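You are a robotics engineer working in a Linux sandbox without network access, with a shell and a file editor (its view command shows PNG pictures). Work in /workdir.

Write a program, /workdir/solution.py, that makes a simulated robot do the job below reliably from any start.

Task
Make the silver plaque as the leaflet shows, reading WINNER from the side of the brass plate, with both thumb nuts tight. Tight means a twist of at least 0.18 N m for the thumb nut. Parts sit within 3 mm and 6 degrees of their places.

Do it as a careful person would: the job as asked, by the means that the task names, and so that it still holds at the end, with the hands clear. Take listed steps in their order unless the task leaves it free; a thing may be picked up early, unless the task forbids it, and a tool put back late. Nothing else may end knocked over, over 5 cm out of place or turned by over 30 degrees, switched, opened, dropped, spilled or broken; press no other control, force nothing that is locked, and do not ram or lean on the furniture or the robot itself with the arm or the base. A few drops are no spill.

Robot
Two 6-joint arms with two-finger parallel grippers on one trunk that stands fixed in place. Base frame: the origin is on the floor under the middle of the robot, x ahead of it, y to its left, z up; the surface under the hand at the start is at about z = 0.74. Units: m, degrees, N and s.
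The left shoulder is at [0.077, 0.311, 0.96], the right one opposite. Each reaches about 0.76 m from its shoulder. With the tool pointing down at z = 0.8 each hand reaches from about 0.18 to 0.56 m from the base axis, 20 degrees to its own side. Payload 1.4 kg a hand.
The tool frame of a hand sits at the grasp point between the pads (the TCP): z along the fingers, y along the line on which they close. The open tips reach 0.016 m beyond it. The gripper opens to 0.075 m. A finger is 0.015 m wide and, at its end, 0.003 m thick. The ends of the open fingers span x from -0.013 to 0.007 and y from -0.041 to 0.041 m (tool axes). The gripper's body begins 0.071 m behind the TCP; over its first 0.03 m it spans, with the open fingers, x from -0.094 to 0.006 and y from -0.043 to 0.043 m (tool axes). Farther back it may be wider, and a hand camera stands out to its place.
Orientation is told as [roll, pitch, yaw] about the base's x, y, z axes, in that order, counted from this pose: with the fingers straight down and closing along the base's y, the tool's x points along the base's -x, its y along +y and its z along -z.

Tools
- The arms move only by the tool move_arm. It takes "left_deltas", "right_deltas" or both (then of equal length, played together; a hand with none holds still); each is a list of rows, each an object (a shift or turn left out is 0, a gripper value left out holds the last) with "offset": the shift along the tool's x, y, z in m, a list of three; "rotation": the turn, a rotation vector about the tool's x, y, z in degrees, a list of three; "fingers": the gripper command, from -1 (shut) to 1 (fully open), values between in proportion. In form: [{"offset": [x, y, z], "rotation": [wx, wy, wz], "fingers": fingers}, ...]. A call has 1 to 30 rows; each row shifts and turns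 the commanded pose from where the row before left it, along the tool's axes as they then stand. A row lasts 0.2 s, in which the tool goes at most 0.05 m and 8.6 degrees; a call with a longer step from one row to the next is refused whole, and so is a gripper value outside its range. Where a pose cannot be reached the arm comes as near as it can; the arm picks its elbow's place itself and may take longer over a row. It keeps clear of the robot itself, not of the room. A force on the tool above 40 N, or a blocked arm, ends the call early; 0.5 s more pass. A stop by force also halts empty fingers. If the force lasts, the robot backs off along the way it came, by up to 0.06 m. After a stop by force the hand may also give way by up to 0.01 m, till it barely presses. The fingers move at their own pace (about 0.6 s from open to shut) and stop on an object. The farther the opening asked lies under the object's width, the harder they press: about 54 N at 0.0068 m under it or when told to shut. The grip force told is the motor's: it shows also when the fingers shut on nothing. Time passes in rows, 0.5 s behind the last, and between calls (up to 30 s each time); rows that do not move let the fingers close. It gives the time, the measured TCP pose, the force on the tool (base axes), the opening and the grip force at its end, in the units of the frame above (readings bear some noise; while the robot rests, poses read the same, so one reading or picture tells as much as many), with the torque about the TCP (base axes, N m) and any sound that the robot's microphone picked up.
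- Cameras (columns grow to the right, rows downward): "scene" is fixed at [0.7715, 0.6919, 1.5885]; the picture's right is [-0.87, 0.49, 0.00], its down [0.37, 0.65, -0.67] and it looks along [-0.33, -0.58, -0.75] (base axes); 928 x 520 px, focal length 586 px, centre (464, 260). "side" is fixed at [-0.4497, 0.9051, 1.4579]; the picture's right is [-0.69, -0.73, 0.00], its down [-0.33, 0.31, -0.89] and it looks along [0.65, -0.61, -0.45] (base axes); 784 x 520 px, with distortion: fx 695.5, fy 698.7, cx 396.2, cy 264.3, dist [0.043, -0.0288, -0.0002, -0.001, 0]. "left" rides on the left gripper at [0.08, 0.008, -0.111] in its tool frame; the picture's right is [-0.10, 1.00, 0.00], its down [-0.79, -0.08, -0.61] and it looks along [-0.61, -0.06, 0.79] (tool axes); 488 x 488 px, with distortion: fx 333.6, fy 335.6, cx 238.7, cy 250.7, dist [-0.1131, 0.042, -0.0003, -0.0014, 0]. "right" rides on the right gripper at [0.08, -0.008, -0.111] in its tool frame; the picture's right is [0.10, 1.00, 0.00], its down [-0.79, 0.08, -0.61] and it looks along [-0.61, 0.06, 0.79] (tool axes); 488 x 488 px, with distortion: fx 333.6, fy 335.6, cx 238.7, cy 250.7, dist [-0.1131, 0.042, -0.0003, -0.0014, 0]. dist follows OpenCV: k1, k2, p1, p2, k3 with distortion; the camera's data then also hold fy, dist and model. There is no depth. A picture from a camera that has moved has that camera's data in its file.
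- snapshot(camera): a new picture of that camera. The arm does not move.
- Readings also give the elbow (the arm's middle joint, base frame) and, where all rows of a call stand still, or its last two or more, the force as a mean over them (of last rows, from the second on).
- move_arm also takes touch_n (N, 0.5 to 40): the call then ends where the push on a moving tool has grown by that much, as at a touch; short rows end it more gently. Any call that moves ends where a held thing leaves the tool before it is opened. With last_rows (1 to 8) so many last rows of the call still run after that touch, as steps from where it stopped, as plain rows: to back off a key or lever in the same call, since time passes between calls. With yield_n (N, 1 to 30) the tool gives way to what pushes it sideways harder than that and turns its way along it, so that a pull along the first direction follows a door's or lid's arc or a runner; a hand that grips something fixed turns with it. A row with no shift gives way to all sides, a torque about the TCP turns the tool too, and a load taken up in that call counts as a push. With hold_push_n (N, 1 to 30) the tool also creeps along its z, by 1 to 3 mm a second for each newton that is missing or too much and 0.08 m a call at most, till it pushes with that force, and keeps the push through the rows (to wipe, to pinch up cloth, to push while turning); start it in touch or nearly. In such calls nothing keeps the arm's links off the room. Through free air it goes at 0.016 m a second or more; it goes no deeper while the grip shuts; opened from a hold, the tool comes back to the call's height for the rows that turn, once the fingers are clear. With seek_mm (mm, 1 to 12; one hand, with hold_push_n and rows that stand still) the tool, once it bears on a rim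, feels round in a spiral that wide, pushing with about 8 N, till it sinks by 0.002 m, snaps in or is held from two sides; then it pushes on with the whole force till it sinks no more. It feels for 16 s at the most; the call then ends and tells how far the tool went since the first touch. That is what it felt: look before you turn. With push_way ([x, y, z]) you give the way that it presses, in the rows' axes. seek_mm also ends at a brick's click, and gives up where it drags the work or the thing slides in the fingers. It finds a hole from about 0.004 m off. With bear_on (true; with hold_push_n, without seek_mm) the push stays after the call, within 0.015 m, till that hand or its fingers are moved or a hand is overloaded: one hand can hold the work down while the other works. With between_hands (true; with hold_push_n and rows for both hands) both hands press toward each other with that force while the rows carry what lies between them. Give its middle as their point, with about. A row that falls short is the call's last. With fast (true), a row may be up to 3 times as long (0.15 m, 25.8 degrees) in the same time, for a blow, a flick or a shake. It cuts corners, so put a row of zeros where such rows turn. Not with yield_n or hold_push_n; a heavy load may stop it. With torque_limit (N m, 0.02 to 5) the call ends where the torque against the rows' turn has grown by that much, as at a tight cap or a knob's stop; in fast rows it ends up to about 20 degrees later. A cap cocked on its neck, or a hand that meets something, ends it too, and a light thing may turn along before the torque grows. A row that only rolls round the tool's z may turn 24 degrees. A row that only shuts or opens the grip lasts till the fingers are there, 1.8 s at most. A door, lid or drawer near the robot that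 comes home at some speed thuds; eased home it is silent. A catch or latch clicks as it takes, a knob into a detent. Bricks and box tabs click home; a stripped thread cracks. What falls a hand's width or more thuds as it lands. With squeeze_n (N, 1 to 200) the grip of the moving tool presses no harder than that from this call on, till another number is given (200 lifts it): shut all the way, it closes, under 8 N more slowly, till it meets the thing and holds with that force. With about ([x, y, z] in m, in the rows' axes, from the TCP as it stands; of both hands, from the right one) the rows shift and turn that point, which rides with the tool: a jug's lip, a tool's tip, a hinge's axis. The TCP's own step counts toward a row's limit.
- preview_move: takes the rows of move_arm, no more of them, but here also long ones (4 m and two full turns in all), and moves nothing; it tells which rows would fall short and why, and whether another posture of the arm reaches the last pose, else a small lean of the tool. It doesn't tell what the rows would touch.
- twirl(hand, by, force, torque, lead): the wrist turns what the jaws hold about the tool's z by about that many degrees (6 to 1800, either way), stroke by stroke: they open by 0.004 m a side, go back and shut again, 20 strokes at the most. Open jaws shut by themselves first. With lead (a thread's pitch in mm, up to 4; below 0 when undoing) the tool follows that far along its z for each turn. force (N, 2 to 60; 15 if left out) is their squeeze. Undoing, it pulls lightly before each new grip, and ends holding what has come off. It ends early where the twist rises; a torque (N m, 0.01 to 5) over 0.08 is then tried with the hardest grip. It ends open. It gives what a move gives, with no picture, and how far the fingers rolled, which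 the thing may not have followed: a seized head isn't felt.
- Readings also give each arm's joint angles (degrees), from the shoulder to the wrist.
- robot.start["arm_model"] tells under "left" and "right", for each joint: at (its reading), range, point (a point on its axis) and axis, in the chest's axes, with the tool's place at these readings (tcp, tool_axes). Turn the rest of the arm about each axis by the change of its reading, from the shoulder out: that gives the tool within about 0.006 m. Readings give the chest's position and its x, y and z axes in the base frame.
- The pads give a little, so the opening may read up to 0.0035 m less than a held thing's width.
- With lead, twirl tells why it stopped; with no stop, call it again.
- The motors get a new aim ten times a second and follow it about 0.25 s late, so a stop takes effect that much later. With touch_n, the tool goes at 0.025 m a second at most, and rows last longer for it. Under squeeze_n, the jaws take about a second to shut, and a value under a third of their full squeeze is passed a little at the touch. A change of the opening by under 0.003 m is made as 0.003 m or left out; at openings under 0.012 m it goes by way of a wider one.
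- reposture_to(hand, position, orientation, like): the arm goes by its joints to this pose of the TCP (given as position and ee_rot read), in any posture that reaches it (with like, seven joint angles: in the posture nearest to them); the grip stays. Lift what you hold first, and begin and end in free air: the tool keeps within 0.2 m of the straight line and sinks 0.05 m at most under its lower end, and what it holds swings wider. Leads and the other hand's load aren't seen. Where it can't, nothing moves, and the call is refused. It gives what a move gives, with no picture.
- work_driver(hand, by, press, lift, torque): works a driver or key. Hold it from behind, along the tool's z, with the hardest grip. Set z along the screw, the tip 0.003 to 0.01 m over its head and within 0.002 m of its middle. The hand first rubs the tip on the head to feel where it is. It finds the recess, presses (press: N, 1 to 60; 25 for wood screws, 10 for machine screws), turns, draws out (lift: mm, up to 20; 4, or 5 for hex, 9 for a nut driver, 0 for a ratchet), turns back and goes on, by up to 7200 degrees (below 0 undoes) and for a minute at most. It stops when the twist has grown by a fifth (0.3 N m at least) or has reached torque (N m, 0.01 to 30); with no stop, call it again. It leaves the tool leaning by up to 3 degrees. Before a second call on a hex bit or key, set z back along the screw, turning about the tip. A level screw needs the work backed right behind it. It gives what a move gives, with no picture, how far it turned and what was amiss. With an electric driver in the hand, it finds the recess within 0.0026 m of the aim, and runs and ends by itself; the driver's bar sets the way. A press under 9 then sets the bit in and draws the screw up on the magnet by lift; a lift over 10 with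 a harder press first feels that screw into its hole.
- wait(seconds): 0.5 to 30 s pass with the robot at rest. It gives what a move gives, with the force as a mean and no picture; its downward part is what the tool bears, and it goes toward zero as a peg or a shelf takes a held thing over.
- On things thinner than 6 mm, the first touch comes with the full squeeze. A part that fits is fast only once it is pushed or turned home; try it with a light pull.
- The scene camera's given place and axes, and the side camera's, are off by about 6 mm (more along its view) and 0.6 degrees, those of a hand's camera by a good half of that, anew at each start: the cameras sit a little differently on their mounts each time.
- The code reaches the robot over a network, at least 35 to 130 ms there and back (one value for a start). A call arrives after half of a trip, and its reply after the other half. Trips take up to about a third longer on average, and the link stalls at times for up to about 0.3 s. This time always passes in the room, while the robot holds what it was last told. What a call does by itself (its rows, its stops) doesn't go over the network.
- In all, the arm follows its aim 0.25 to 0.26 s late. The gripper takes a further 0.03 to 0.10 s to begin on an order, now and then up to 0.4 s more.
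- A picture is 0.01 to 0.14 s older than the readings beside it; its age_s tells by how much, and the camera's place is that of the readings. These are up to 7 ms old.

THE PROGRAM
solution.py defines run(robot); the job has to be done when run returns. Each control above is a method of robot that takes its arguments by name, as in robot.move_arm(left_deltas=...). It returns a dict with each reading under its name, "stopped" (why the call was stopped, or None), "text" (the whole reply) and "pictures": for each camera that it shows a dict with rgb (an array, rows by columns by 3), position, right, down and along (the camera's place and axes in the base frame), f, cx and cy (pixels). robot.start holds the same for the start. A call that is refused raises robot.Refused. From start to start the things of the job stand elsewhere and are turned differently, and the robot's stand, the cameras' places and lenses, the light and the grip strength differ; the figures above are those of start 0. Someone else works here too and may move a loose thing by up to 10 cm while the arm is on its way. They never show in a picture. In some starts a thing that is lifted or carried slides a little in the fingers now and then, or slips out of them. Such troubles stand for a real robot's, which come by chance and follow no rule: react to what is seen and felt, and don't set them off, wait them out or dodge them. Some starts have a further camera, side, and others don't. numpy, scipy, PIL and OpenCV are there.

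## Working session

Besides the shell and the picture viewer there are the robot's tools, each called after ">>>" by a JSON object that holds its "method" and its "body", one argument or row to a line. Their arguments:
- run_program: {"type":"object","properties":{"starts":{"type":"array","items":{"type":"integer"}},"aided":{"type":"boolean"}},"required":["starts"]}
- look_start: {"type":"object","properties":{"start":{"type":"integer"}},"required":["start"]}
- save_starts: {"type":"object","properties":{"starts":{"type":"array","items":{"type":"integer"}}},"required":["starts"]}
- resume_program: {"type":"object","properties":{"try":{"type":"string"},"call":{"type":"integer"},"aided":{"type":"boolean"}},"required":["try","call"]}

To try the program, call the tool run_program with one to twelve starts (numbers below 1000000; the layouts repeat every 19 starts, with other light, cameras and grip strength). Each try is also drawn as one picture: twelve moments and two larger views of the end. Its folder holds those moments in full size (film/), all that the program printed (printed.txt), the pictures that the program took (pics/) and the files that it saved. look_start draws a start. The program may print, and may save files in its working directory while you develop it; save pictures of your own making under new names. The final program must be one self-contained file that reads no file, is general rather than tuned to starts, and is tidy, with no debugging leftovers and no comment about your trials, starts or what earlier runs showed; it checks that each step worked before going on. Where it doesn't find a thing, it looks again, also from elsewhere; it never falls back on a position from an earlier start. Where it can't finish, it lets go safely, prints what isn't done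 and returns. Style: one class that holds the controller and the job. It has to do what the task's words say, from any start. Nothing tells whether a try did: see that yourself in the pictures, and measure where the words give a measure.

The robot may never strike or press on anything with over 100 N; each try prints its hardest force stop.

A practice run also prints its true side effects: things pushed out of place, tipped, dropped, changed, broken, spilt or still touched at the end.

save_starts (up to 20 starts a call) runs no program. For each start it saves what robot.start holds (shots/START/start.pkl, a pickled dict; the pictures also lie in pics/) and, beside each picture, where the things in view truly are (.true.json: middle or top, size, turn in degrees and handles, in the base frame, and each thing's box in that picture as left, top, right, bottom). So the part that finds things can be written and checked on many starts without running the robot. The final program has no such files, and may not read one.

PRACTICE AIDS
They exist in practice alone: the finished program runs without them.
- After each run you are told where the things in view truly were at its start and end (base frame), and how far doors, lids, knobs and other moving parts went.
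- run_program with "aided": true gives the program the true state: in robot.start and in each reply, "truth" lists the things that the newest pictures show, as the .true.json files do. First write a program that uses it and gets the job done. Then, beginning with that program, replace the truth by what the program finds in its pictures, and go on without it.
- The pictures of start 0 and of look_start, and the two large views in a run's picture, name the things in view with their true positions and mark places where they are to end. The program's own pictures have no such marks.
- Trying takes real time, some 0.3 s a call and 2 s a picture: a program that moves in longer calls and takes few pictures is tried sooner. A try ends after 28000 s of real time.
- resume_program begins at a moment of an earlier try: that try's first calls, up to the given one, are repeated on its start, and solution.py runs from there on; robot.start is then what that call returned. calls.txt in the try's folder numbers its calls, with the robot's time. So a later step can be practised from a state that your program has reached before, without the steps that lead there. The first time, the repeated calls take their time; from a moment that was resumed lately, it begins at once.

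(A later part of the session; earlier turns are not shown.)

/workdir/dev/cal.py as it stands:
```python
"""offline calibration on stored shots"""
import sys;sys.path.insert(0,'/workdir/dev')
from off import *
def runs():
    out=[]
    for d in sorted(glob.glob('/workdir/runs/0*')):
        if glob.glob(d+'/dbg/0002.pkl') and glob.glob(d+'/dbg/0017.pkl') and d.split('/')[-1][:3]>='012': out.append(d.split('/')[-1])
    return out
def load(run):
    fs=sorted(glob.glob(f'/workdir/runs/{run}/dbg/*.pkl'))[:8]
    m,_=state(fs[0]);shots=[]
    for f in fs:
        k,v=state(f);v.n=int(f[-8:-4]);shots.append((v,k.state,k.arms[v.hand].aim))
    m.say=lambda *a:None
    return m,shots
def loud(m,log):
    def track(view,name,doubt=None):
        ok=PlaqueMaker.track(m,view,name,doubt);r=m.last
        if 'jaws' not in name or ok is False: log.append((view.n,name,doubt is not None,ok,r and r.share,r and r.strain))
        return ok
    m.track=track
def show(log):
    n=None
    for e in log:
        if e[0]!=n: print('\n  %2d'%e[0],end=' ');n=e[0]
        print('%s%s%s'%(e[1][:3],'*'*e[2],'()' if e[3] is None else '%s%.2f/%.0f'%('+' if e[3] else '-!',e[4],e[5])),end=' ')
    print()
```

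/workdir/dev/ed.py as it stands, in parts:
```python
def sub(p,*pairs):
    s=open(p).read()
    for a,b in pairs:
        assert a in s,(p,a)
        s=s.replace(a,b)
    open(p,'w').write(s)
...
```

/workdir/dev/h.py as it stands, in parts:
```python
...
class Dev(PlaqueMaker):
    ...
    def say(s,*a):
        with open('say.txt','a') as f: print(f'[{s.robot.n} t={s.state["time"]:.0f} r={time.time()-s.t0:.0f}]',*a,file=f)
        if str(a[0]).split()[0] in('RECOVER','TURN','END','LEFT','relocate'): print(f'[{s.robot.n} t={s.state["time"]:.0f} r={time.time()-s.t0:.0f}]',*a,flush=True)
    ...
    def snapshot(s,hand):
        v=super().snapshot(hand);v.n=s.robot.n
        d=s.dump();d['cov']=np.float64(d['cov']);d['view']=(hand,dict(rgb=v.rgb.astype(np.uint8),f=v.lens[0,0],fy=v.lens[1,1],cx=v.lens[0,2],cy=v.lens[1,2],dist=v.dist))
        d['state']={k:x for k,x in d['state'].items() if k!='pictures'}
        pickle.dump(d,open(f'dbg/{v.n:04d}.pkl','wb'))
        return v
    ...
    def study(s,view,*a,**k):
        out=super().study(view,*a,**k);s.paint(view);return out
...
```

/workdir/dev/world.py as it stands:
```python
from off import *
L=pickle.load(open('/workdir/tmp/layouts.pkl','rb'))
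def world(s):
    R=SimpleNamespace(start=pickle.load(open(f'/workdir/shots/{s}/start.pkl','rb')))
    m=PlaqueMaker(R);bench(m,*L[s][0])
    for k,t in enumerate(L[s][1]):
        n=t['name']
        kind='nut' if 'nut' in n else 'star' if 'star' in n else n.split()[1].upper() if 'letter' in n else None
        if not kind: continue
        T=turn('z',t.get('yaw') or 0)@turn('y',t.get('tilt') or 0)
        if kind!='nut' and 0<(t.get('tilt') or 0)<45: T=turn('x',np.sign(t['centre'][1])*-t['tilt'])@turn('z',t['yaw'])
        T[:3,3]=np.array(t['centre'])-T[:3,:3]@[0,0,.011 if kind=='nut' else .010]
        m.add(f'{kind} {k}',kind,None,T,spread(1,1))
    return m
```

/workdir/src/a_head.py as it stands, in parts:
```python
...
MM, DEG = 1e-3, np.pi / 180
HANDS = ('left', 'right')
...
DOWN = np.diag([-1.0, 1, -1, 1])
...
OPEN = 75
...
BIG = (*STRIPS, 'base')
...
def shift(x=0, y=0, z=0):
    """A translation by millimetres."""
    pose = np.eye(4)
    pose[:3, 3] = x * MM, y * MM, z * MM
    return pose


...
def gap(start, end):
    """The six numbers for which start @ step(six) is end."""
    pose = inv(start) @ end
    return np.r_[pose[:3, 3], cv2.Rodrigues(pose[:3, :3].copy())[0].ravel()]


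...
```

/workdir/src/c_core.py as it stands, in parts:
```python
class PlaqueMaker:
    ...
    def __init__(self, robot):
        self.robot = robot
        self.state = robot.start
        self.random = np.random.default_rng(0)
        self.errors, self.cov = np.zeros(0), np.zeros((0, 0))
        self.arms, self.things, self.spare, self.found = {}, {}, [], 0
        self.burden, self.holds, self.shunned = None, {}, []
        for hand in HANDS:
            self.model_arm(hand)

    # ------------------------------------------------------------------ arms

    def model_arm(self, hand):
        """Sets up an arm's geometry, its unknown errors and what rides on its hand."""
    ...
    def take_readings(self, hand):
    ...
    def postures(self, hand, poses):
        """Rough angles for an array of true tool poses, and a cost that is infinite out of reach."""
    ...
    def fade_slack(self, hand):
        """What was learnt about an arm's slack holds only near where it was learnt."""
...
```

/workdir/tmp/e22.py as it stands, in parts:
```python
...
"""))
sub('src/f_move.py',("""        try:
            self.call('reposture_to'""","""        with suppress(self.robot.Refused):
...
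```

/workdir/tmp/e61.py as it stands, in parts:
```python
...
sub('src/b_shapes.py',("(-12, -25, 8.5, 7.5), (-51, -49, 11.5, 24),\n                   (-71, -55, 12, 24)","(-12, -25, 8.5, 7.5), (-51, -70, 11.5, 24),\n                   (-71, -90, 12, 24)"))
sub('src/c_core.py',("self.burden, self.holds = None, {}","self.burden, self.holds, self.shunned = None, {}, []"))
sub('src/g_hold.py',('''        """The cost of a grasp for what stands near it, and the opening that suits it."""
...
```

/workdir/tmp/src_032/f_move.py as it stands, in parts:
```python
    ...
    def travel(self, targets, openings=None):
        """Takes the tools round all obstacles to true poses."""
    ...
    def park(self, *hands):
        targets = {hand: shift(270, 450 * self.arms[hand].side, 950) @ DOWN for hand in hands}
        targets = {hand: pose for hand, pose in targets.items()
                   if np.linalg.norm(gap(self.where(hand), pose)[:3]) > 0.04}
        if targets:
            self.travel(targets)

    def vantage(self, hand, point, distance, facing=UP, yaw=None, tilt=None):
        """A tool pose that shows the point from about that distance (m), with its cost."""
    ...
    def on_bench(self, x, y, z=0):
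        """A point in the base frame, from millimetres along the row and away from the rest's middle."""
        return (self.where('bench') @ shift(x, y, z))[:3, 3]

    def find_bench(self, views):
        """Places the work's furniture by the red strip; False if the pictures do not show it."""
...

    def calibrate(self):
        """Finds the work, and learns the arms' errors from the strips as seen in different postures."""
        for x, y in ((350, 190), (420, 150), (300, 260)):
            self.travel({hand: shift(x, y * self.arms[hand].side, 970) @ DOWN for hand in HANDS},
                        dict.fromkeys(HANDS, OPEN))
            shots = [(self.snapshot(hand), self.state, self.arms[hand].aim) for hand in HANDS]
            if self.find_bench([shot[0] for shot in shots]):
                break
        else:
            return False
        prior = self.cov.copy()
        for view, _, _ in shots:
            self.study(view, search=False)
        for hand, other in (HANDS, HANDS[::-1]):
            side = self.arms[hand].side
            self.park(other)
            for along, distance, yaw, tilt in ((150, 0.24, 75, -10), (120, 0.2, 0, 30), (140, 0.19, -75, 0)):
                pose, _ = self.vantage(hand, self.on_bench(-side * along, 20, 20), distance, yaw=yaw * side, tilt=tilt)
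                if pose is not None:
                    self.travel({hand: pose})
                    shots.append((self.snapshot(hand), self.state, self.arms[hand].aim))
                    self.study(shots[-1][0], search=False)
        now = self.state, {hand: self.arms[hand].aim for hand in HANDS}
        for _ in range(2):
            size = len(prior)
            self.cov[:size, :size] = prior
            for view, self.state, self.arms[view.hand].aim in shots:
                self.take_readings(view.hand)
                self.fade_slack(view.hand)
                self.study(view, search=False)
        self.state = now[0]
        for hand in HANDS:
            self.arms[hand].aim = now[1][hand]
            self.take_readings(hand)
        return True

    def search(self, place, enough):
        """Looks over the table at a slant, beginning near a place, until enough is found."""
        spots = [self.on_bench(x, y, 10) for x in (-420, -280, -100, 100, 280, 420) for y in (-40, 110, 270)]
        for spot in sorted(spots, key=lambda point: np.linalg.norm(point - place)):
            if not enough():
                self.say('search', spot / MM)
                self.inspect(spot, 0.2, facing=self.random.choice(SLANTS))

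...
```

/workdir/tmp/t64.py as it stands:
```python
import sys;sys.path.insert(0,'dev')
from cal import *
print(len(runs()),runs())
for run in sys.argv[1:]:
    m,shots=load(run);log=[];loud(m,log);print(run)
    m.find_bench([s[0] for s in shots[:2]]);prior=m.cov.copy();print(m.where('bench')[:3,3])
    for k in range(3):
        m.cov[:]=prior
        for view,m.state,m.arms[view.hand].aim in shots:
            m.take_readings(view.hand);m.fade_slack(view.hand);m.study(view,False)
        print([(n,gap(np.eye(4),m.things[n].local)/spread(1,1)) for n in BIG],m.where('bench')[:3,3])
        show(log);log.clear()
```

```bash
cd /workdir; sed -n 230,460p src/h_job.py
```

```text
        self.say('RECOVER', name, hand, hand and self.arms[hand].opening)
        if hand and self.arms[hand].opening > 12:
            self.shunned.append(self.where(hand))
            self.arms[hand].width = self.arms[hand].opening
            if self.bring(name, shift(z=HOVER) @ self.where(name)) and self.convey(name, thing.origin):
                self.bring(name, shift(z=0.5) @ thing.origin, 4, press=0.5)
        place = np.r_[self.middle(name)[:2], TABLE + 0.025]
        self.forget(name)
        if hand:
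            self.let_go({hand: self.arms[hand].release})
        others = len(self.loose())
        for facing in (UP, *SLANTS):
            if len(self.loose()) <= others:
                self.inspect(place, 0.22, facing=facing)

    def fit_part(self, kind, x, fit):
        """One try at finding a part and fitting it at that place along the base, which has to lie in its place."""
        if not self.occupant(x) and (self.lies_at('base', WORKPLACE) or self.move_to('base', WORKPLACE, 50)):
            name = self.find(kind, (self.where('base') @ shift(x))[:3, 3])
            if name and not fit(name, x):
                self.recover(name)
                self.relocate('base')
        return bool(self.occupant(x))

    def fit_nut(self, hand, x):
        """One try at having a tight nut on the stud at x; the other hand keeps the base from turning along."""
        if not self.fit_part('nut', x, self.place_nut):
            return False
        name, brace = self.occupant(x), self.handle('base', HANDS[hand == 'left'], self.things['base'].local)
        tight = False
        if brace and self.grip('base', [brace], 15):
            tight = self.screw(name, hand)
            self.let_go({hand: 52, brace.hand: brace.release})
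        if not tight:
            self.relocate('base')
            if not self.confirm(name):
                self.recover(name)
        return tight

    def place_nut(self, name, x):
        """Sets a nut on the stud at x, where it drops to the start of the thread."""
        move = self.fetch(name, np.array([shift(x, 0, 2 * STRIP) @ turn('z', yaw) for yaw in range(0, 360, 30)]))
        for _ in range(16 * bool(move)):
            if not (self.sink(self.holder(name, self.where('base') @ shift(z=5) @ move.goal), {move.hand: 13})
                    and self.gripping(move.hand, move.width) and 'base' in self.watch(name)):
                return False
            miss = gap(move.goal, self.relative('base', name)[0])[:3] / MM
            self.say('nut', miss)
            if miss[2] < 10.3 and np.hypot(*miss[:2]) < 3:
                self.attach(name, 'base', spread([0.3, 0.3, 1], [0.5, 0.5, 0]), shift(z=miss[2]) @ move.goal)
                self.let_go({move.hand: 46})
                return True
            if np.hypot(*miss[:2]) > ASTRAY:
                return False
            if miss[2] < 10.3:
                self.bring(name, shift(z=18 - miss[2]) @ self.where(name))
        return False

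    def stroke(self, name, hand):
        """The longest clockwise sweep round a nut that the arm can make, from flats to flats, as poses on the nut."""
        poses = np.array([shift(z=NUT_GRIP - 1) @ grip_pose(-yaw, 0) for yaw in np.arange(0, 720, 7.5)])
        costs = self.postures(hand, self.where(name) @ poses[::4])[1]
        best = max(np.split(np.arange(len(costs)), np.flatnonzero(costs > 1.9)), key=len)[1:9]
        return poses[4 * best[0]:4 * best[-1] + 1]

    def see_nut(self, name, hand):
        """Whether the nut is seen upright on its stud, by which the base may have been dragged a little."""
        for _ in range(2):
            self.loosen('base', spread([1.5, 1.5, 0], [0, 0, 0.4]))
            self.loosen(name, spread([0.05, 0.05, 0.7], [0.2, 0.2, 0]))
            if self.look(hand).get(name) and tilt_of(self.things[name].local) < 12:
                return True
        return False

    def screw(self, name, hand):
        """Runs a nut down its stud in strokes and tightens it."""
        poses = self.stroke(name, hand)
        self.anchor(hand, self.arms[hand].aim)
        self.travel({hand: shift(z=HOVER) @ self.where(name) @ poses[0]}, {hand: 52})
        if not (self.see_nut(name, hand) and self.glide({hand: self.where(name) @ poses[0]})):
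            return False
        free = True
        for _ in range(28):
            height = self.things[name].local[2, 3] / MM - 2 * STRIP
            self.settle({hand: self.where(name) @ poses[0]}, 2)
            if not free and height < 3 and self.tighten(name, hand):
                return True
            self.fingers({hand: 0}, squeeze_n=30)
            nut = self.where(name)
            free = self.sweep({hand: nut @ poses[self.nearest(hand, nut @ poses) + 1:]}, press=1, torque_limit=0.2)
            here = self.nearest(hand, nut @ poses)
            arm = self.arms[hand]; note = ((arm.aim - arm.q)[5] / DEG, self.state[f'{hand}_torque'][2] * 10, *gap(nut @ poses[here], self.where(hand))[:3] / MM, arm.opening)
            self.fingers({hand: 52}, squeeze_n=200)
            self.sweep({hand: nut @ poses[np.linspace(here, 0, 2 + here // 3).round().astype(int)[1:]]}, fast=True)
            if not self.see_nut(name, hand):
                return False
            self.say('stroke', here, len(poses), np.array(note), True, 'nut', gap(np.eye(4), self.things[name].local)[:3] / MM, 'base', (gap(np.eye(4), self.things['base'].local) / spread(1, 1))[[0, 1, 5]])
            free = free and self.things[name].local[2, 3] / MM - 2 * STRIP < height - 0.15
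        return False

    def nearest(self, hand, poses):
        """Which of the poses is turned most like the tool."""
        return np.argmin([np.linalg.norm(gap(self.where(hand), pose)[3:]) for pose in poses])

    def tighten(self, name, hand):
        """Twists a nut on in small steps with the hardest grip; True once it resists enough."""
        self.anchor(hand, self.arms[hand].aim)
        self.fingers({hand: 0}, squeeze_n=200)
        nut, hold, angle, twists = self.where(name), self.relative(name, hand)[0], 0, [0, 0]
        while np.mean(twists[-2:]) < TWIST and angle < 80:
            angle += 1.5 if twists[-1] > 0.15 else 3
            if not (self.gripping(hand, 27) and self.sweep({hand: [nut @ turn('z', -angle) @ hold]}, press=1)):
                break
            twists.append(self.state[f'{hand}_torque'][2])
            arm = self.arms[hand]; self.say('   twist %.2f' % twists[-1], 'wind %.1f turned %.1f' % ((arm.q - arm.aim)[5] / DEG, gap(nut @ hold, self.where(hand))[5] / DEG), self.state[f'{hand}_contact_force'], round(arm.opening, 1), self.state[f'{hand}_finger_force'])
        return np.convolve(twists, [0.5, 0.5]).max() > 0.85 * TWIST

    def place_tile(self, name, x):
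        """Dips a tile's lowest corner into the window at x, slides it into the window's corner, and rights it there."""
        yaws = (0, 180) if self.things[name].kind in ('I', 'N', 'star') else (0,)
        move = self.fetch(name, np.array([shift(x, 0, STRIP) @ turn('z', yaw) for yaw in yaws]))
        if move is None:
            return False
        hand, side = move.hand, -self.arms[move.hand].side

        def dipped(inset, height, lean=7):
            pose = shift(x + side * (13 - inset), inset - 15, 2 * STRIP + height) @ turn('y', side * lean) \
                @ turn('x', lean) @ shift(-13 * side, 15) @ turn('z', yaws[move.place])
            return self.holder(name, self.where('base') @ pose)

        def miss():
            return gap(move.goal, self.relative('base', name)[0]) / spread(1, 1)

        for _ in range(5):
            if not (self.land(dipped(3.5, -4), {hand: 11})
                    and self.sweep({hand: [dipped(*row[:3])[hand] for row in SLIDE]}, press=SLIDE[:, 3])
                    and self.gripping(hand, move.width)):
                return False
            self.watch(name)
            self.say('tile', miss())
            if miss()[2] < 5.5 and np.abs(miss()[:2]).max() < 4:
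                break
            if np.abs(miss()[:2]).max() > ASTRAY:
                return False
            self.bring(name, shift(z=6) @ self.where(name))
        else:
            return False
        seen = self.leave(name, 'base', move.release, spread([0.7, 0.7, 2], [3, 3, 1])) or self.confirm(name)
        self.say('tile in', seen, miss())
        if seen and (np.abs(miss()) < [2.5, 2.5, 2.5, 4.5, 4.5, 4.5]).all():
            self.attach(name, 'base', spread([0.3, 0.3, 0.2], [0.3, 0.3, 0.7]), move.goal)
        else:
            self.attach(name, None, spread(1, 2))
        return seen

    # ---------------------------------------------------------------- the job

    def review(self):
        """Looks the plaque over, and gives up the tiles that are not seen in their windows; True if all are."""
        unseen = set(self.fitted(*STROKES))
        for x in (-70, 70, 0, -110, 110):
            if any(abs(self.things[name].local[0, 3] / MM - x) < 80 for name in unseen):
                view = self.inspect((self.where('base') @ shift(x, 0, 25))[:3, 3], 0.2)
                unseen -= {name for name in unseen if view and view.sights.get(name)
                           and abs(self.things[name].local[2, 3] / MM - STRIP) < 2.5}
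        self.say('review', unseen)
        for name in unseen:
            self.recover(name)
        return not unseen

    def steps(self):
        """The job as (what it does, one try at it), in the leaflet's order."""
        tiles = [(f'fitting {kind} in window {window + 1}',
                  partial(self.fit_part, kind, (window - 3.5) * PITCH, self.place_tile))
                 for window, kind in TILES.items()]
        return [
            ('finding the work', self.calibrate),
            ('finding the small parts', self.survey),
            ('moving the backing aside',
             lambda: self.move_to('backing', self.things['window'].local @ shift(0, -4, STRIP), 36)),
            ('lifting the base onto the rest', lambda: self.move_to('base', self.berth(), 50)),
            *((f'fitting the {name} strip', partial(self.fit_strip, name)) for name in STRIPS),
            ('bringing the base forward', partial(self.move_to, 'base', WORKPLACE, 50)),
            *((f'tightening the {hand} nut', partial(self.fit_nut, hand, end * STUD))
              for end, hand in zip(ENDS, HANDS)),
            *tiles,
            ('checking the tiles', lambda: all(action() for _, action in tiles) and self.review()),
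            ('putting the plaque back in its place', partial(self.move_to, 'base', shift(0, HOME, 24), 50)),
            ('seeing all tiles in their windows', lambda: self.review() and len(self.fitted(*STROKES)) == len(TILES))]

    def empty_hands(self):
        """Puts down whatever is still held."""
        if self.holds:
            self.turn_back(self.burden)
            self.set_down(self.burden)
        for hand in HANDS:
            for name in self.held(hand):
                self.recover(name)
            if self.state[f'{hand}_finger_force'] > 5:
                self.let_go({hand: 52})

    def attempt(self, action):
        """Runs one try at a step; a fault in it counts as a failed try, and leaves the hands empty."""
        try:
            return action()
        except Exception as fault:
            print(f'A try broke off: {fault!r}')
            self.say('RECOVER fault', __import__('traceback').format_exc())
            with suppress(Exception):
                self.empty_hands()
            return False

    def make(self):
        """Does the job, clears the hands, and tells what is left undone.

        Up to the nuts, each step needs the one before it; the later ones are tried in any case.
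        """
        undone = []
        for title, action in self.steps():
            blocked = undone and len(self.fitted('nut')) < 2
            if blocked or not any(self.attempt(action) for _ in range(TRIES)):
                undone.append(title)
            self.check(title + ' NOT' * (title in undone))
        self.attempt(lambda: self.park(*HANDS))
        print('Not done: ' + '; '.join(undone) if undone else 'The plaque is finished.')


def run(robot):
    PlaqueMaker(robot).make()
```

```bash
cd /workdir; timeout 500 python tmp/t64.py 026_start112 032_start203 2>&1 | tail -n +2 | cut -c1-260
```

```text
026_start112
[0.42 0.12 0.75]
[('backing', array([ 1.4 , 41.92, 11.69,  0.16,  0.01, -0.16])), ('window', array([  0.86, -46.15,  12.11,   0.01,  -0.01,  -0.3 ])), ('base', array([  2.17, 170.55,  24.18,  -0.14,   0.01,  -0.2 ]))] [0.42 0.12 0.75]

   2 bac+0.99/2 win+1.00/7 bas+1.00/6 
   3 bac+1.00/1 win+1.00/21 bas+0.93/17 
   6 bac+1.00/1 win+0.99/5 bas-!1.00/55 bas*+1.00/3 
   8 bac+1.00/5 win+1.00/12 bas+1.00/3 
  10 bac+0.99/2 win+0.99/23 bas+0.95/4 
  13 bac+1.00/9 win+0.98/28 bas+1.00/2 
  15 bac+1.00/12 win-!1.00/52 bas+1.00/10 win*+1.00/5 
  17 bac-!0.96/35 win+0.99/28 bas+0.95/14 bac*+0.97/1 
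[('backing', array([ 2.63, 41.62, 11.74,  0.15, -0.01, -0.42])), ('window', array([  1.9 , -46.26,  12.04,  -0.01,  -0.  ,  -0.44])), ('base', array([  3.72, 169.83,  24.24,  -0.23,   0.02,  -0.41]))] [0.42 0.12 0.75]

   2 bac+1.00/1 win+1.00/3 bas+1.00/10 
   3 bac+1.00/1 win+1.00/4 bas+0.90/13 
   6 bac+1.00/1 win+0.99/3 bas-!1.00/52 bas*+1.00/3 
   8 bac+1.00/4 win+1.00/16 bas+1.00/1 
  10 bac+0.99/3 win+0.99/30 bas+0.95/4 
  13 bac+1.00/2 win+0.98/11 bas+1.00/1 
  15 bac+1.00/1 win+1.00/26 bas+1.00/1 
  17 bac+0.96/6 win+0.99/8 bas+0.95/5 
[('backing', array([ 3.99, 41.23, 11.76,  0.15, -0.03, -0.63])), ('window', array([  2.95, -46.61,  11.98,  -0.01,   0.01,  -0.63])), ('base', array([  5.5 , 169.44,  24.28,  -0.29,   0.03,  -0.59]))] [0.42 0.12 0.75]

   2 bac+1.00/1 win+1.00/2 bas+1.00/9 
   3 bac+1.00/1 win+1.00/4 bas+0.93/14 
   6 bac+1.00/1 win+0.99/3 bas-!1.00/53 bas*+1.00/3 
   8 bac+1.00/4 win+1.00/15 bas+1.00/1 
  10 bac+0.99/4 win+0.99/33 bas+0.95/3 
  13 bac+1.00/1 win+0.98/9 bas+1.00/0 
  15 bac+1.00/1 win+1.00/19 bas+1.00/0 
  17 bac+0.96/5 win+0.99/13 bas+0.93/6 
032_start203
[ 0.41 -0.02  0.75]
[('backing', array([-0.57, 46.53, 11.88,  0.05, -0.02, -0.26])), ('window', array([ -0.94, -41.46,  12.13,  -0.01,   0.01,  -0.22])), ('base', array([ -0.15, 174.58,  24.03,  -0.09,   0.  ,  -0.23]))] [ 0.41 -0.03  0.75]

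   2 bac+1.00/1 win+1.00/4 bas+1.00/4 
   3 bac+1.00/3 win+1.00/6 bas+1.00/10 
   6 bac+1.00/6 win+0.99/19 bas+1.00/15 
   8 bac-!0.97/55 win-!0.48/53 bas+0.88/20 bac*+1.00/10 win*+0.96/4 
  10 bac+1.00/10 win+1.00/17 bas-!0.97/36 bas*+0.97/3 
  13 bac+1.00/11 win+0.99/7 bas+1.00/3 
  15 bac+1.00/11 win+1.00/13 bas+1.00/1 
  17 bac+1.00/8 win+1.00/12 bas+0.93/4 
[('backing', array([-0.54, 46.38, 11.94,  0.12, -0.  , -0.33])), ('window', array([ -1.11, -41.39,  12.08,   0.05,  -0.01,  -0.34])), ('base', array([  0.13, 174.71,  24.01,  -0.17,  -0.  ,  -0.34]))] [ 0.41 -0.04  0.75]

   2 bac+1.00/0 win+1.00/1 bas+1.00/3 
   3 bac+1.00/1 win+1.00/12 bas+1.00/5 
   6 bac+1.00/2 win+0.99/2 bas+1.00/10 
   8 bac+1.00/4 win+0.96/8 bas+0.66/5 
  10 bac+1.00/7 win+1.00/13 bas+0.97/3 
  13 bac+1.00/1 win+0.99/10 bas+1.00/4 
  15 bac+1.00/6 win+1.00/9 bas+1.00/2 
  17 bac+0.99/1 win+1.00/8 bas+0.93/11 
[('backing', array([-0.52, 46.37, 11.9 ,  0.15,  0.01, -0.45])), ('window', array([ -1.3 , -41.39,  12.1 ,   0.07,  -0.01,  -0.47])), ('base', array([  0.44, 174.65,  24.02,  -0.23,  -0.  ,  -0.48]))] [ 0.41 -0.05  0.75]

   2 bac+1.00/0 win+1.00/1 bas+1.00/3 
   3 bac+1.00/1 win+1.00/12 bas+1.00/4 
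   6 bac+1.00/1 win+0.99/2 bas+1.00/8 
   8 bac+1.00/1 win+0.96/6 bas+0.65/4 
  10 bac+1.00/5 win+1.00/15 bas+0.97/2 
  13 bac+1.00/0 win+0.99/9 bas+1.00/4 
  15 bac+1.00/7 win+1.00/8 bas+1.00/2 
  17 bac+0.99/2 win+1.00/14 bas+0.93/14 
```

```bash
cd /workdir; sed -n 1,75p src/a_head.py; cat dev/h.py | head -120
```

```text
"""Builds the silver WINNER plaque.

The hand cameras track the parts by their edges. One Kalman filter holds the
poses of all parts together with the errors of both arms, so that the arms are
calibrated as they work. The base is lifted onto the strip rest, where the
hands reach it from straight above, and is carried home when it is finished.

Shapes are written in millimetres and degrees; poses are 4x4 matrices in metres.
A part's x runs the way that the plaque is read, its y up the letters.
"""
from contextlib import suppress
from functools import partial
from itertools import product
from types import SimpleNamespace

import cv2
import numpy as np
from scipy.spatial import ConvexHull
from scipy.spatial.transform import Rotation

MM, DEG = 1e-3, np.pi / 180
HANDS = ('left', 'right')
JOINTS = [0, 1, 3, 4, 5, 6]
UPRIGHT = np.array([0, 0, 0, 0, 90 * DEG, 0])
DOWN = np.diag([-1.0, 1, -1, 1])
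UP, SLANTS = (0, 0, 1), [(0.6, 0, 0.8), (-0.6, 0, 0.8), (0, 0.6, 0.8), (0, -0.6, 0.8)]
TABLE = 0.74
OPEN = 75
LAG = np.array([0.28, 0.8, 0.7, 0.5, 0.45, 0.35]) * DEG
STIFFNESS = np.array([80, 80, 80, 13, 13, 13])
STUD, PITCH, STRIP = 168, 35, 8
ENDS = (-1, 1)
STRIPS = ('backing', 'window')
BIG = (*STRIPS, 'base')
HOVER, ASTRAY, REGRASP, TRIES = 32, 12, 4, 8
HOME, FAR, NEAR = 171, 72, -28
TILES = {1: 'W', 2: 'I', 3: 'N', 4: 'N', 5: 'E', 6: 'R', 0: 'star', 7: 'star'}
NUT_GRIP, TWIST = 12, 0.42
RED, SILVER, BLUE, INK, BRASS, WOOD, ANY = range(7)


def shift(x=0, y=0, z=0):
    """A translation by millimetres."""
    pose = np.eye(4)
    pose[:3, 3] = x * MM, y * MM, z * MM
    return pose


def step(six):
    """The pose of a translation (m) and a rotation vector (rad)."""
    pose = np.eye(4)
    pose[:3, :3] = cv2.Rodrigues(np.array(six[3:], float))[0]
    pose[:3, 3] = six[:3]
    return pose


def turn(axis, degrees):
    """A rotation about 'x', 'y' or 'z'."""
    return step(np.eye(6)[3 + 'xyz'.index(axis)] * degrees * DEG)


def inv(pose):
    return np.linalg.inv(pose)


def gap(start, end):
    """The six numbers for which start @ step(six) is end."""
    pose = inv(start) @ end
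    return np.r_[pose[:3, 3], cv2.Rodrigues(pose[:3, :3].copy())[0].ravel()]


def level(pose, height):
    """The pose laid flat, at a height in millimetres."""
    return shift(*pose[:2, 3] / MM, height) @ turn('z', np.arctan2(pose[1, 0], pose[0, 0]) / DEG)

"""dev harness: logging, watchdog, checkpoints"""
import re,sys,os,pickle,time,faulthandler,traceback
sys.path.insert(0,'/workdir/dev')
from core import *
np.set_printoptions(precision=1,suppress=True,linewidth=190)
class Spy:
    def __init__(s,robot): s.r=robot; s.start=robot.start; s.Refused=robot.Refused; s.n=0; s.log=[]; s.truth={}; s.m=None
    def __getattr__(s,name):
        def f(**kw):
            s.n+=1;r=getattr(s.r,name)(**kw)
            for t in r.get('truth') or []: s.truth[t['name']+str(np.round(t.get('centre',[0]),1))]=t
            s.last_truth=r.get('truth')
            s.log.append(dict(n=s.n,kind=name,kw=kw,r={k:v for k,v in r.items() if k not in('pictures',)},aim={h:a.aim.copy() for h,a in s.m.arms.items()}))
            if r.get('stopped'): ('torque grew' in r['stopped'] or print(s.n,name,'STOPPED',r['stopped'][:90]),s.m.say('STOPPED',r['stopped']))
            for l in r['text'].split('\n'):
                if re.search('sound|heard|crack|thud|click',l): s.m.say('SOUND',l);print(s.n,'SOUND',l[:90])
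            return r
        return f
class Dev(PlaqueMaker):
    def __init__(s,robot,limit=1500,resume=None):
        faulthandler.dump_traceback_later(limit,exit=True,file=open('watchdog.txt','w'))
        s.t0=time.time();spy=Spy(robot);spy.m=s;os.makedirs('dbg',exist_ok=True)
        if resume:
            d=pickle.load(open(resume,'rb'));spy.n=d.pop('calls');s.__dict__.update(d);s.robot=spy;s.t0=time.time()
            for t in s.things.values(): t.model=MODELS[t.kind]
            for n,t in s.things.items():
                if len(t.model.edges) and t.kind!='jaws' and t.parent!='base': s.loosen(n,spread([1.5,1.5,.2],[.1,.05,.3]))
            for a in s.arms.values(): a.__dict__.setdefault('weight',0);a.__dict__.setdefault('centre',np.zeros(3))
        else: super().__init__(spy)
    def say(s,*a):
        with open('say.txt','a') as f: print(f'[{s.robot.n} t={s.state["time"]:.0f} r={time.time()-s.t0:.0f}]',*a,file=f)
        if str(a[0]).split()[0] in('RECOVER','TURN','END','LEFT','relocate'): print(f'[{s.robot.n} t={s.state["time"]:.0f} r={time.time()-s.t0:.0f}]',*a,flush=True)
    def dump(s):
        d={k:v for k,v in s.__dict__.items() if k not in('robot','last','marks','things')};d['calls']=s.robot.n
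        d['things']={n:SimpleNamespace(**{k:v for k,v in t.__dict__.items() if k!='model'}) for n,t in s.things.items()}
        return d
    def check(s,tag): pickle.dump(s.dump(),open(f'ck_{s.robot.n}.pkl','wb'));s.say('CHECKPOINT',tag)
    def snapshot(s,hand):
        v=super().snapshot(hand);v.n=s.robot.n
        d=s.dump();d['cov']=np.float64(d['cov']);d['view']=(hand,dict(rgb=v.rgb.astype(np.uint8),f=v.lens[0,0],fy=v.lens[1,1],cx=v.lens[0,2],cy=v.lens[1,2],dist=v.dist))
        d['state']={k:x for k,x in d['state'].items() if k!='pictures'}
        pickle.dump(d,open(f'dbg/{v.n:04d}.pkl','wb'))
        return v
    def track(s,view,name,doubt=None):
        ok=super().track(view,name,doubt)
        if hasattr(view,'n') and s.last is not None: view.__dict__.setdefault('marks',{})[name]=(ok,s.last)
        return ok
    def study(s,view,*a,**k):
        out=super().study(view,*a,**k);s.paint(view);return out
    def paint(s,view):
        im=view.rgb.astype(np.uint8)[...,::-1].copy()
        for n,(ok,r) in getattr(view,'marks',{}).items():
            for u,e,f in zip(r.targets,r.misses,r.found):
                x,y=np.clip(np.round(u).astype(int),0,486);im[y:y+2,x:x+2]=(0,255,0) if f and abs(e)<1 and ok else (255,0,255)
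            if 'jaws' not in n: cv2.putText(im,f'{n} {r.share:.2f}/{r.strain:.0f}',tuple(np.clip(np.round(r.targets.mean(0)).astype(int)+[-25,-14],10,440).tolist()),0,.38,(0,255,255) if ok else (0,0,255),1)
        cv2.imwrite(f'dbg/{view.n:04d}.jpg',im)
    def sweep(s,ways,*a,**k):
        ok=super().sweep(ways,*a,**k);targets={h:w[-1] for h,w in ways.items()}
        if getattr(s,'loud',0):
            for h,T in targets.items():
                W=s.where(h);g=gap(T,W);s.say('glide',h[0],'err',(W[:3,3]-T[:3,3])/MM,g[3:]/DEG,'F',s.state[h+'_contact_force'],'w',round(s.arms[h].opening,1),s.state[h+'_finger_force'],'wt %.1f'%s.arms[h].weight)
        return ok
    def settle(s,T,tol):
        n=s.robot.n;e=super().settle(T,tol);open('settle.txt','a').write(f'{s.robot.n} {s.robot.n-n} {[gap(s.where(h),T[h])[:3]/MM for h in T]}\n');return e
    def finish(s):
        pickle.dump(s.robot.log,open('log.pkl','wb'));s.say('END')
    def report(s):
        for n,t in s.things.items():
            if hasattr(t.model,'middle'):
                T=s.where(n);print('  ',n,t.parent,s.middle(n)/MM,'yaw %.0f tilt %.0f'%(np.degrees(np.arctan2(T[1,0],T[0,0])),tilt_of(T)))

def measure(m,carry=True,hands=HANDS,steps=40):
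    """dev only: bring the plaque back onto the rest and measure the twist at which each nut comes loose"""
    if carry and (len(m.fitted('nut'))<2 or not m.move_to('base',shift(0,NEAR,34),50)): return
    for end,hand in zip(ENDS,HANDS):
        if hand not in hands: continue
        name=m.occupant(end*STUD);poses=m.stroke(name,hand);pose=poses[16];arm=m.arms[hand]
        m.park(HANDS[hand=='left']);m.anchor(hand,arm.aim)
        m.travel({hand:shift(z=HOVER)@m.where(name)@pose},{hand:52});m.see_nut(name,hand)
        m.glide({hand:m.where(name)@pose});m.settle({hand:m.where(name)@pose},1.5)
        m.fingers({hand:0},squeeze_n=200);m.anchor(hand,arm.q)
        nut,hold=m.where(name),m.relative(name,hand)[0];out=[]
        for k in range(1,steps+1):
            m.sweep({hand:[nut@turn('z',1.5*k)@hold]},press=1)
            out.append('%d/%.1f'%(-100*m.state[f'{hand}_torque'][2],arm.opening-25))
        m.say('MEASURE',hand,' '.join(out));print('MEASURE',hand,' '.join(out))
        m.let_go({hand:52})
```

```bash
cd /workdir; cat > tmp/e70.py <<'EOF'
import sys;sys.path.insert(0,'dev')
from ed import *
s=open('src/f_move.py').read()
a=s.index('    def calibrate(self):');b=s.index('    def search(self')
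s=s[:a]+'''    def calibrate(self):
        """Finds the work, and learns the arms' errors from the strips as seen in different postures."""
        self.errors, self.cov, self.things = deepcopy(self.untaught)
        for x, y in ((350, 190), (420, 150), (300, 260)):
            self.travel({hand: shift(x, y * self.arms[hand].side, 970) @ DOWN for hand in HANDS},
                        dict.fromkeys(HANDS, OPEN))
            shots = [(self.snapshot(hand), self.state, self.arms[hand].aim) for hand in HANDS]
            if self.find_bench([shot[0] for shot in shots]):
                break
        else:
            return False
        prior = self.cov.copy(), {name: self.things[name].local for name in BIG}
        for view, _, _ in shots:
            self.study(view, search=False)
        for hand, other in (HANDS, HANDS[::-1]):
            side = self.arms[hand].side
            self.park(other)
            for along, distance, yaw, tilt in ((150, 0.24, 75, -10), (120, 0.2, 0, 30), (140, 0.19, -75, 0)):
                pose, _ = self.vantage(hand, self.on_bench(-side * along, 20, 20), distance, yaw=yaw * side, tilt=tilt)
                if pose is not None:
                    self.travel({hand: pose})
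                    shots.append((self.snapshot(hand), self.state, self.arms[hand].aim))
                    self.study(shots[-1][0], search=False)
        self.restudy(shots, *prior)
        return self.restudy(shots, *prior) < len(shots) / 2

    def restudy(self, shots, cov, places):
        """Takes earlier pictures in anew, beginning from what they have taught; gives how many things were missed."""
        now, aims, missed = self.state, {hand: self.arms[hand].aim for hand in HANDS}, 0
        self.cov = cov.copy()
        for name, place in places.items():
            self.things[name].local = place
        for view, self.state, self.arms[view.hand].aim in shots:
            self.take_readings(view.hand)
            self.fade_slack(view.hand)
            missed += list(self.study(view, search=False).values()).count(False)
        self.state = now
        for hand in HANDS:
            self.arms[hand].aim = aims[hand]
            self.take_readings(hand)
        self.say('restudy', missed)
        return missed

'''+s[b:]
open('src/f_move.py','w').write(s)
sub('src/c_core.py',("""            self.model_arm(hand)

""","""            self.model_arm(hand)
        self.untaught = deepcopy((self.errors, self.cov, self.things))

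"""))
sub('src/a_head.py',("from contextlib import suppress\n","from contextlib import suppress\nfrom copy import deepcopy\n"))
sub('dev/h.py',("not in('robot','last','marks','things')","not in('robot','last','marks','things','untaught')"))
EOF
python tmp/e70.py; sh dev/build.sh
cat > tmp/t66.py <<'EOF'
"""calibration statistics: t66 seeds part"""
import sys;sys.path.insert(0,'dev')
from cal import *
seeds=eval(sys.argv[1]);R=runs()[int(sys.argv[2])::2] if sys.argv[2].isdigit() and len(sys.argv[2])==1 else sys.argv[2:]
for run in R:
  line=[]
  for seed in seeds:
    m,shots=load(run);log=[];loud(m,log);m.random=np.random.default_rng(seed)
    if not m.find_bench([s[0] for s in shots[:2]]): line.append('nobench');continue
    prior=m.cov.copy(),{n:m.things[n].local for n in BIG};ms=[]
    for k in range(3):
        log.clear();ms.append(m.restudy(shots,*prior))
    ok=[e for e in log if e[3]];dev=max(np.abs(gap(shift(0,y,z),m.things[n].local)[:3]).max()/MM for n,y,z in(('window',-45,12),('backing',43,12),('base',171,24)))
    line.append('%s/%d min%.2f st%.0f d%.1f'%(''.join(map(str,ms)),sum(e[3] is False for e in log),min(e[4] for e in ok),np.mean([e[5] for e in ok]),dev))
  print(run,' | '.join(line),flush=True)
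EOF
export OMP_NUM_THREADS=1 OPENBLAS_NUM_THREADS=1
(timeout 570 python tmp/t66.py "(1,2)" 0 > tmp/o0.txt 2>&1 &) ; timeout 570 python tmp/t66.py "(1,2)" 1 > tmp/o1.txt 2>&1; sleep 5; cat tmp/o0.txt tmp/o1.txt
```

```text
016_start2 000/0 min0.96 st3 d0.3 | 000/0 min0.96 st3 d0.3
017_start5 000/0 min0.71 st5 d0.2 | 000/0 min0.71 st5 d0.3
018_start5 000/0 min0.87 st4 d0.2 | 000/0 min0.87 st4 d0.2
020_start5 000/0 min0.86 st5 d0.3 | 000/0 min0.86 st5 d0.3
021_start26 000/0 min0.97 st2 d0.3 | 000/0 min0.97 st2 d0.3
023_start103 000/0 min0.97 st3 d0.2 | 000/0 min0.97 st3 d0.2
023_start105 000/0 min0.95 st4 d0.3 | 000/0 min0.95 st4 d0.3
023_start107 000/1 min0.95 st4 d0.6 | 000/1 min0.95 st4 d0.6
024_start8 000/0 min0.96 st3 d0.2 | 000/0 min0.96 st3 d0.2
026_start112 000/2 min0.92 st5 d1.7 | 000/2 min0.92 st5 d1.7
028_start118 000/0 min0.74 st3 d0.5 | 000/0 min0.74 st3 d0.5
028_start131 000/0 min0.85 st6 d0.2 | 000/0 min0.85 st6 d0.2
029_start109 000/0 min0.87 st5 d0.9 | 000/0 min0.87 st5 d0.9
029_start143 000/0 min0.86 st3 d0.2 | 000/0 min0.86 st3 d0.2
030_start113 000/0 min0.97 st5 d0.3 | 000/0 min0.97 st5 d0.3
030_start128 000/0 min0.69 st4 d0.3 | 000/0 min0.69 st4 d0.3
032_start200 000/0 min0.94 st4 d0.7 | 000/0 min0.94 st4 d0.7
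032_start202 000/1 min0.96 st3 d0.3 | 000/1 min0.96 st3 d0.4
032_start204 000/0 min0.53 st5 d0.3 | 000/0 min0.53 st5 d0.3
032_start206 000/2 min0.63 st5 d0.3 | 000/2 min0.64 st5 d0.3
017_start2 000/0 min0.94 st2 d0.2 | 000/0 min0.92 st2 d0.2
018_start27 000/0 min0.96 st3 d0.2 | 000/0 min0.96 st3 d0.2
020_start17 000/0 min0.90 st5 d0.3 | 000/0 min0.90 st5 d0.3
021_start21 000/0 min0.98 st5 d0.4 | 000/0 min0.98 st5 d0.4
023_start102 000/0 min0.97 st3 d0.1 | 000/0 min0.97 st3 d0.1
023_start104 000/0 min0.90 st4 d0.2 | 000/0 min0.90 st4 d0.2
023_start106 000/0 min0.96 st3 d0.2 | 000/0 min0.96 st3 d0.2
024_start14 000/0 min0.76 st3 d0.2 | 000/0 min0.76 st3 d0.2
025_start6 000/0 min0.89 st8 d0.3 | 000/0 min0.88 st8 d0.3
026_start122 000/0 min0.68 st3 d0.3 | 000/0 min0.68 st4 d0.3
028_start124 000/0 min0.60 st6 d0.8 | 000/0 min0.60 st6 d0.8
028_start141 000/0 min0.96 st3 d0.2 | 000/0 min0.96 st3 d0.2
029_start117 000/1 min0.81 st6 d0.3 | 000/1 min0.81 st5 d0.3
029_start160 000/0 min0.96 st4 d0.3 | 000/0 min0.96 st4 d0.3
030_start115 000/0 min0.94 st6 d0.2 | 000/0 min0.94 st6 d0.2
030_start179 000/0 min0.96 st4 d0.4 | 000/0 min0.96 st4 d0.4
032_start201 000/0 min0.90 st3 d0.2 | 000/0 min0.90 st3 d0.2
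032_start203 000/0 min0.65 st5 d0.3 | 000/0 min0.65 st5 d0.3
032_start205 000/0 min0.97 st3 d0.2 | 000/0 min0.97 st3 d0.2
032_start207 000/0 min0.93 st4 d0.4 | 000/0 min0.93 st4 d0.4
```

```bash
cd /workdir; cat tmp/t51.py tmp/t52.py tmp/t35.py; cat tmp/devsol.py; cat dev/sumy.sh
```

```text
"""t51 core out : sights of tiles in all frames"""
import sys,importlib.util,os
spec=importlib.util.spec_from_file_location('core',sys.argv[1]);mod=importlib.util.module_from_spec(spec);sys.modules['core']=mod;spec.loader.exec_module(mod)
sys.path.insert(0,'dev')
from off import *
out={}
for run in ('021_start21','023_start102','023_start105','023_start107','027_start122'):
    for f in sorted(glob.glob(f'runs/{run}/dbg/*.pkl')):
        n=int(f[-8:-4])
        if n<18 or (run[:3]=='027' and 344<n<490): continue
        m,v=state(f)
        try: s=m.study(v,False)
        except Exception as e: print(f,e);continue
        for k,x in s.items():
            t=m.things[k]
            if t.kind in STROKES and x is not None:
                L=t.local;out[run,n,k]=(x,'held' if t.parent in HANDS else t.parent,L)
pickle.dump(out,open(sys.argv[2],'wb'))
import pickle,collections,numpy as np
a,b=[pickle.load(open(f'/workdir/tmp/{x}.pkl','rb')) for x in('old','new')]
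c=collections.Counter((str((a.get(k) or b.get(k))[1]),str(a.get(k,[None])[0]),str(b.get(k,[None])[0])) for k in {*a,*b})
for k in sorted(c): print(k,c[k])
print([k for k in a if a[k][0] and k in b and not b[k][0]])
for nm,d in(('old',a),('new',b)):
    t=np.array([np.degrees(np.arccos(min(1,v[2][2,2]))) for v in d.values() if v[0] and v[1]=='base']);print(nm,np.percentile(t,[50,90,99,100]).round(1))
import sys;sys.path.insert(0,'dev')
from world import *
def shake(m,seed):
    r=np.random.default_rng(seed)
    for h in HANDS:
        e=m.errors[m.arms[h].slots].reshape(5,6);e[0]=r.normal(size=6)*1.5*DEG;e[3]=r.normal(size=6)*spread(6,.5);m.arms[h].tool=None
def chain(m,name,goals):
    out=[]
    for _ in range(6):
        m.square_up(name)
        move=m.plan(name,m.where('base')@goals)
        if move is None or move.cost>REGRASP+1:
            spots=m.free_spots(name);move=m.plan(name,m.where('base')@goals,m.where('bench')@spots)
        if move is None: return out+[None]
        out.append(round(float(move.cost)))
        if move.final:
            m.attach(name,'base',spread(.3,.3),goals[move.place]);return out
        m.attach(name,None,spread(1,1),m.where('bench')@spots[move.place-len(goals)])
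    return out+[None]
def job(s,seed):
    m=world(s);m.say=lambda *a:0
    if seed: shake(m,seed*100+s)
    for n in STRIPS: m.forget(n)
    b=m.things['base'];b.kind='base 2';b.model=MODELS['base 2'];b.local=shift(0,NEAR,34)
    res=[]
    for kind,x in [('nut',-STUD),('nut',STUD)]+[(k,(w-3.5)*PITCH) for w,k in TILES.items()]:
        name=m.find(kind,(m.where('base')@shift(x))[:3,3])
        goals=np.array([shift(x,0,16)@turn('z',y) for y in range(0,360,30)]) if kind=='nut' else np.array([shift(x,0,8)@turn('z',y) for y in ((0,180) if kind in('I','N','star') else (0,))])
        t=time.time();c=chain(m,name,goals)
        if None in c: m.forget(name)
        if None in c or len(c)>2 or c[0]>12: res.append(f'{kind}{c}{time.time()-t:.0f}s')
    return res
if __name__=='__main__':
    from multiprocessing import Pool
    cases=[(s,seed) for s in (eval(sys.argv[1])) for seed in eval(sys.argv[2])]
    with Pool(2) as p:
        for c,r in zip(cases,p.starmap(job,cases)):
            if r: print(c,*r,flush=True)
import sys; sys.path.insert(0,'/workdir/dev')
from h import *
def run(robot):
    m=Dev(robot,3600)
    m.make()
    m.finish()
for d in /workdir/runs/$1*; do echo == $d; grep -v "land\|twist\|MEASURE\|CHECKP\|stroke.*True\|holes\|torque grew" $d/say.txt | sed 's/ t=[0-9]* r=[0-9]*//; s/np.float64//' | awk '/\] tile \[/{gsub(/[][]/," ");printf "(%s %s %s) ",$3,$4,$5;next}/tile in True/{print "in";next}{print}' | sed 's/  */ /g' | cut -c1-200; done
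```

```bash
cd /workdir; cat solution.py; export OMP_NUM_THREADS=1 OPENBLAS_NUM_THREADS=1
(timeout 500 python tmp/t51.py tmp/core_032.py tmp/old.pkl > tmp/o0.txt 2>&1 &) ; timeout 500 python tmp/t51.py dev/core.py tmp/new.pkl > tmp/o1.txt 2>&1; sleep 15; tail -n 3 tmp/o0.txt tmp/o1.txt; ls -la tmp/old.pkl tmp/new.pkl; python tmp/t52.py
```

```text
import sys; sys.path.insert(0,'/workdir/dev')
from h import *
def run(robot):
    m=Dev(robot,12000)
    m.make()
    m.finish()
==> tmp/o0.txt <==

==> tmp/o1.txt <==
-rw-r--r-- 1 agent agent 334416 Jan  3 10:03 tmp/new.pkl
-rw-r--r-- 1 agent agent 335333 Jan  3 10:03 tmp/old.pkl
('None', 'False', 'False') 22
('None', 'True', 'None') 5
('None', 'True', 'True') 938
('base', 'False', 'False') 5
('base', 'True', 'True') 638
('held', 'False', 'False') 4
('held', 'True', 'True') 106
[]
old [0.3 0.7 1.1 1.9]
new [0.3 0.7 1.1 1.9]
```

```bash
cd /workdir; export OMP_NUM_THREADS=1 OPENBLAS_NUM_THREADS=1; time timeout 560 python tmp/t35.py "range(19)" "(0,2)" 2>&1 | cut -c1-200
```

```text
(8, 0) E[16, 3]1s
(8, 2) E[14, 2]1s
(10, 0) nut[18, 14, 5, 0]25s
(10, 2) nut[18, 14, 5, 0]24s
(17, 0) nut[15, 5, 0]6s
(17, 2) nut[15, 5, 0]6s
real	2m10.299s
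user	3m40.835s
sys	0m24.119s
```

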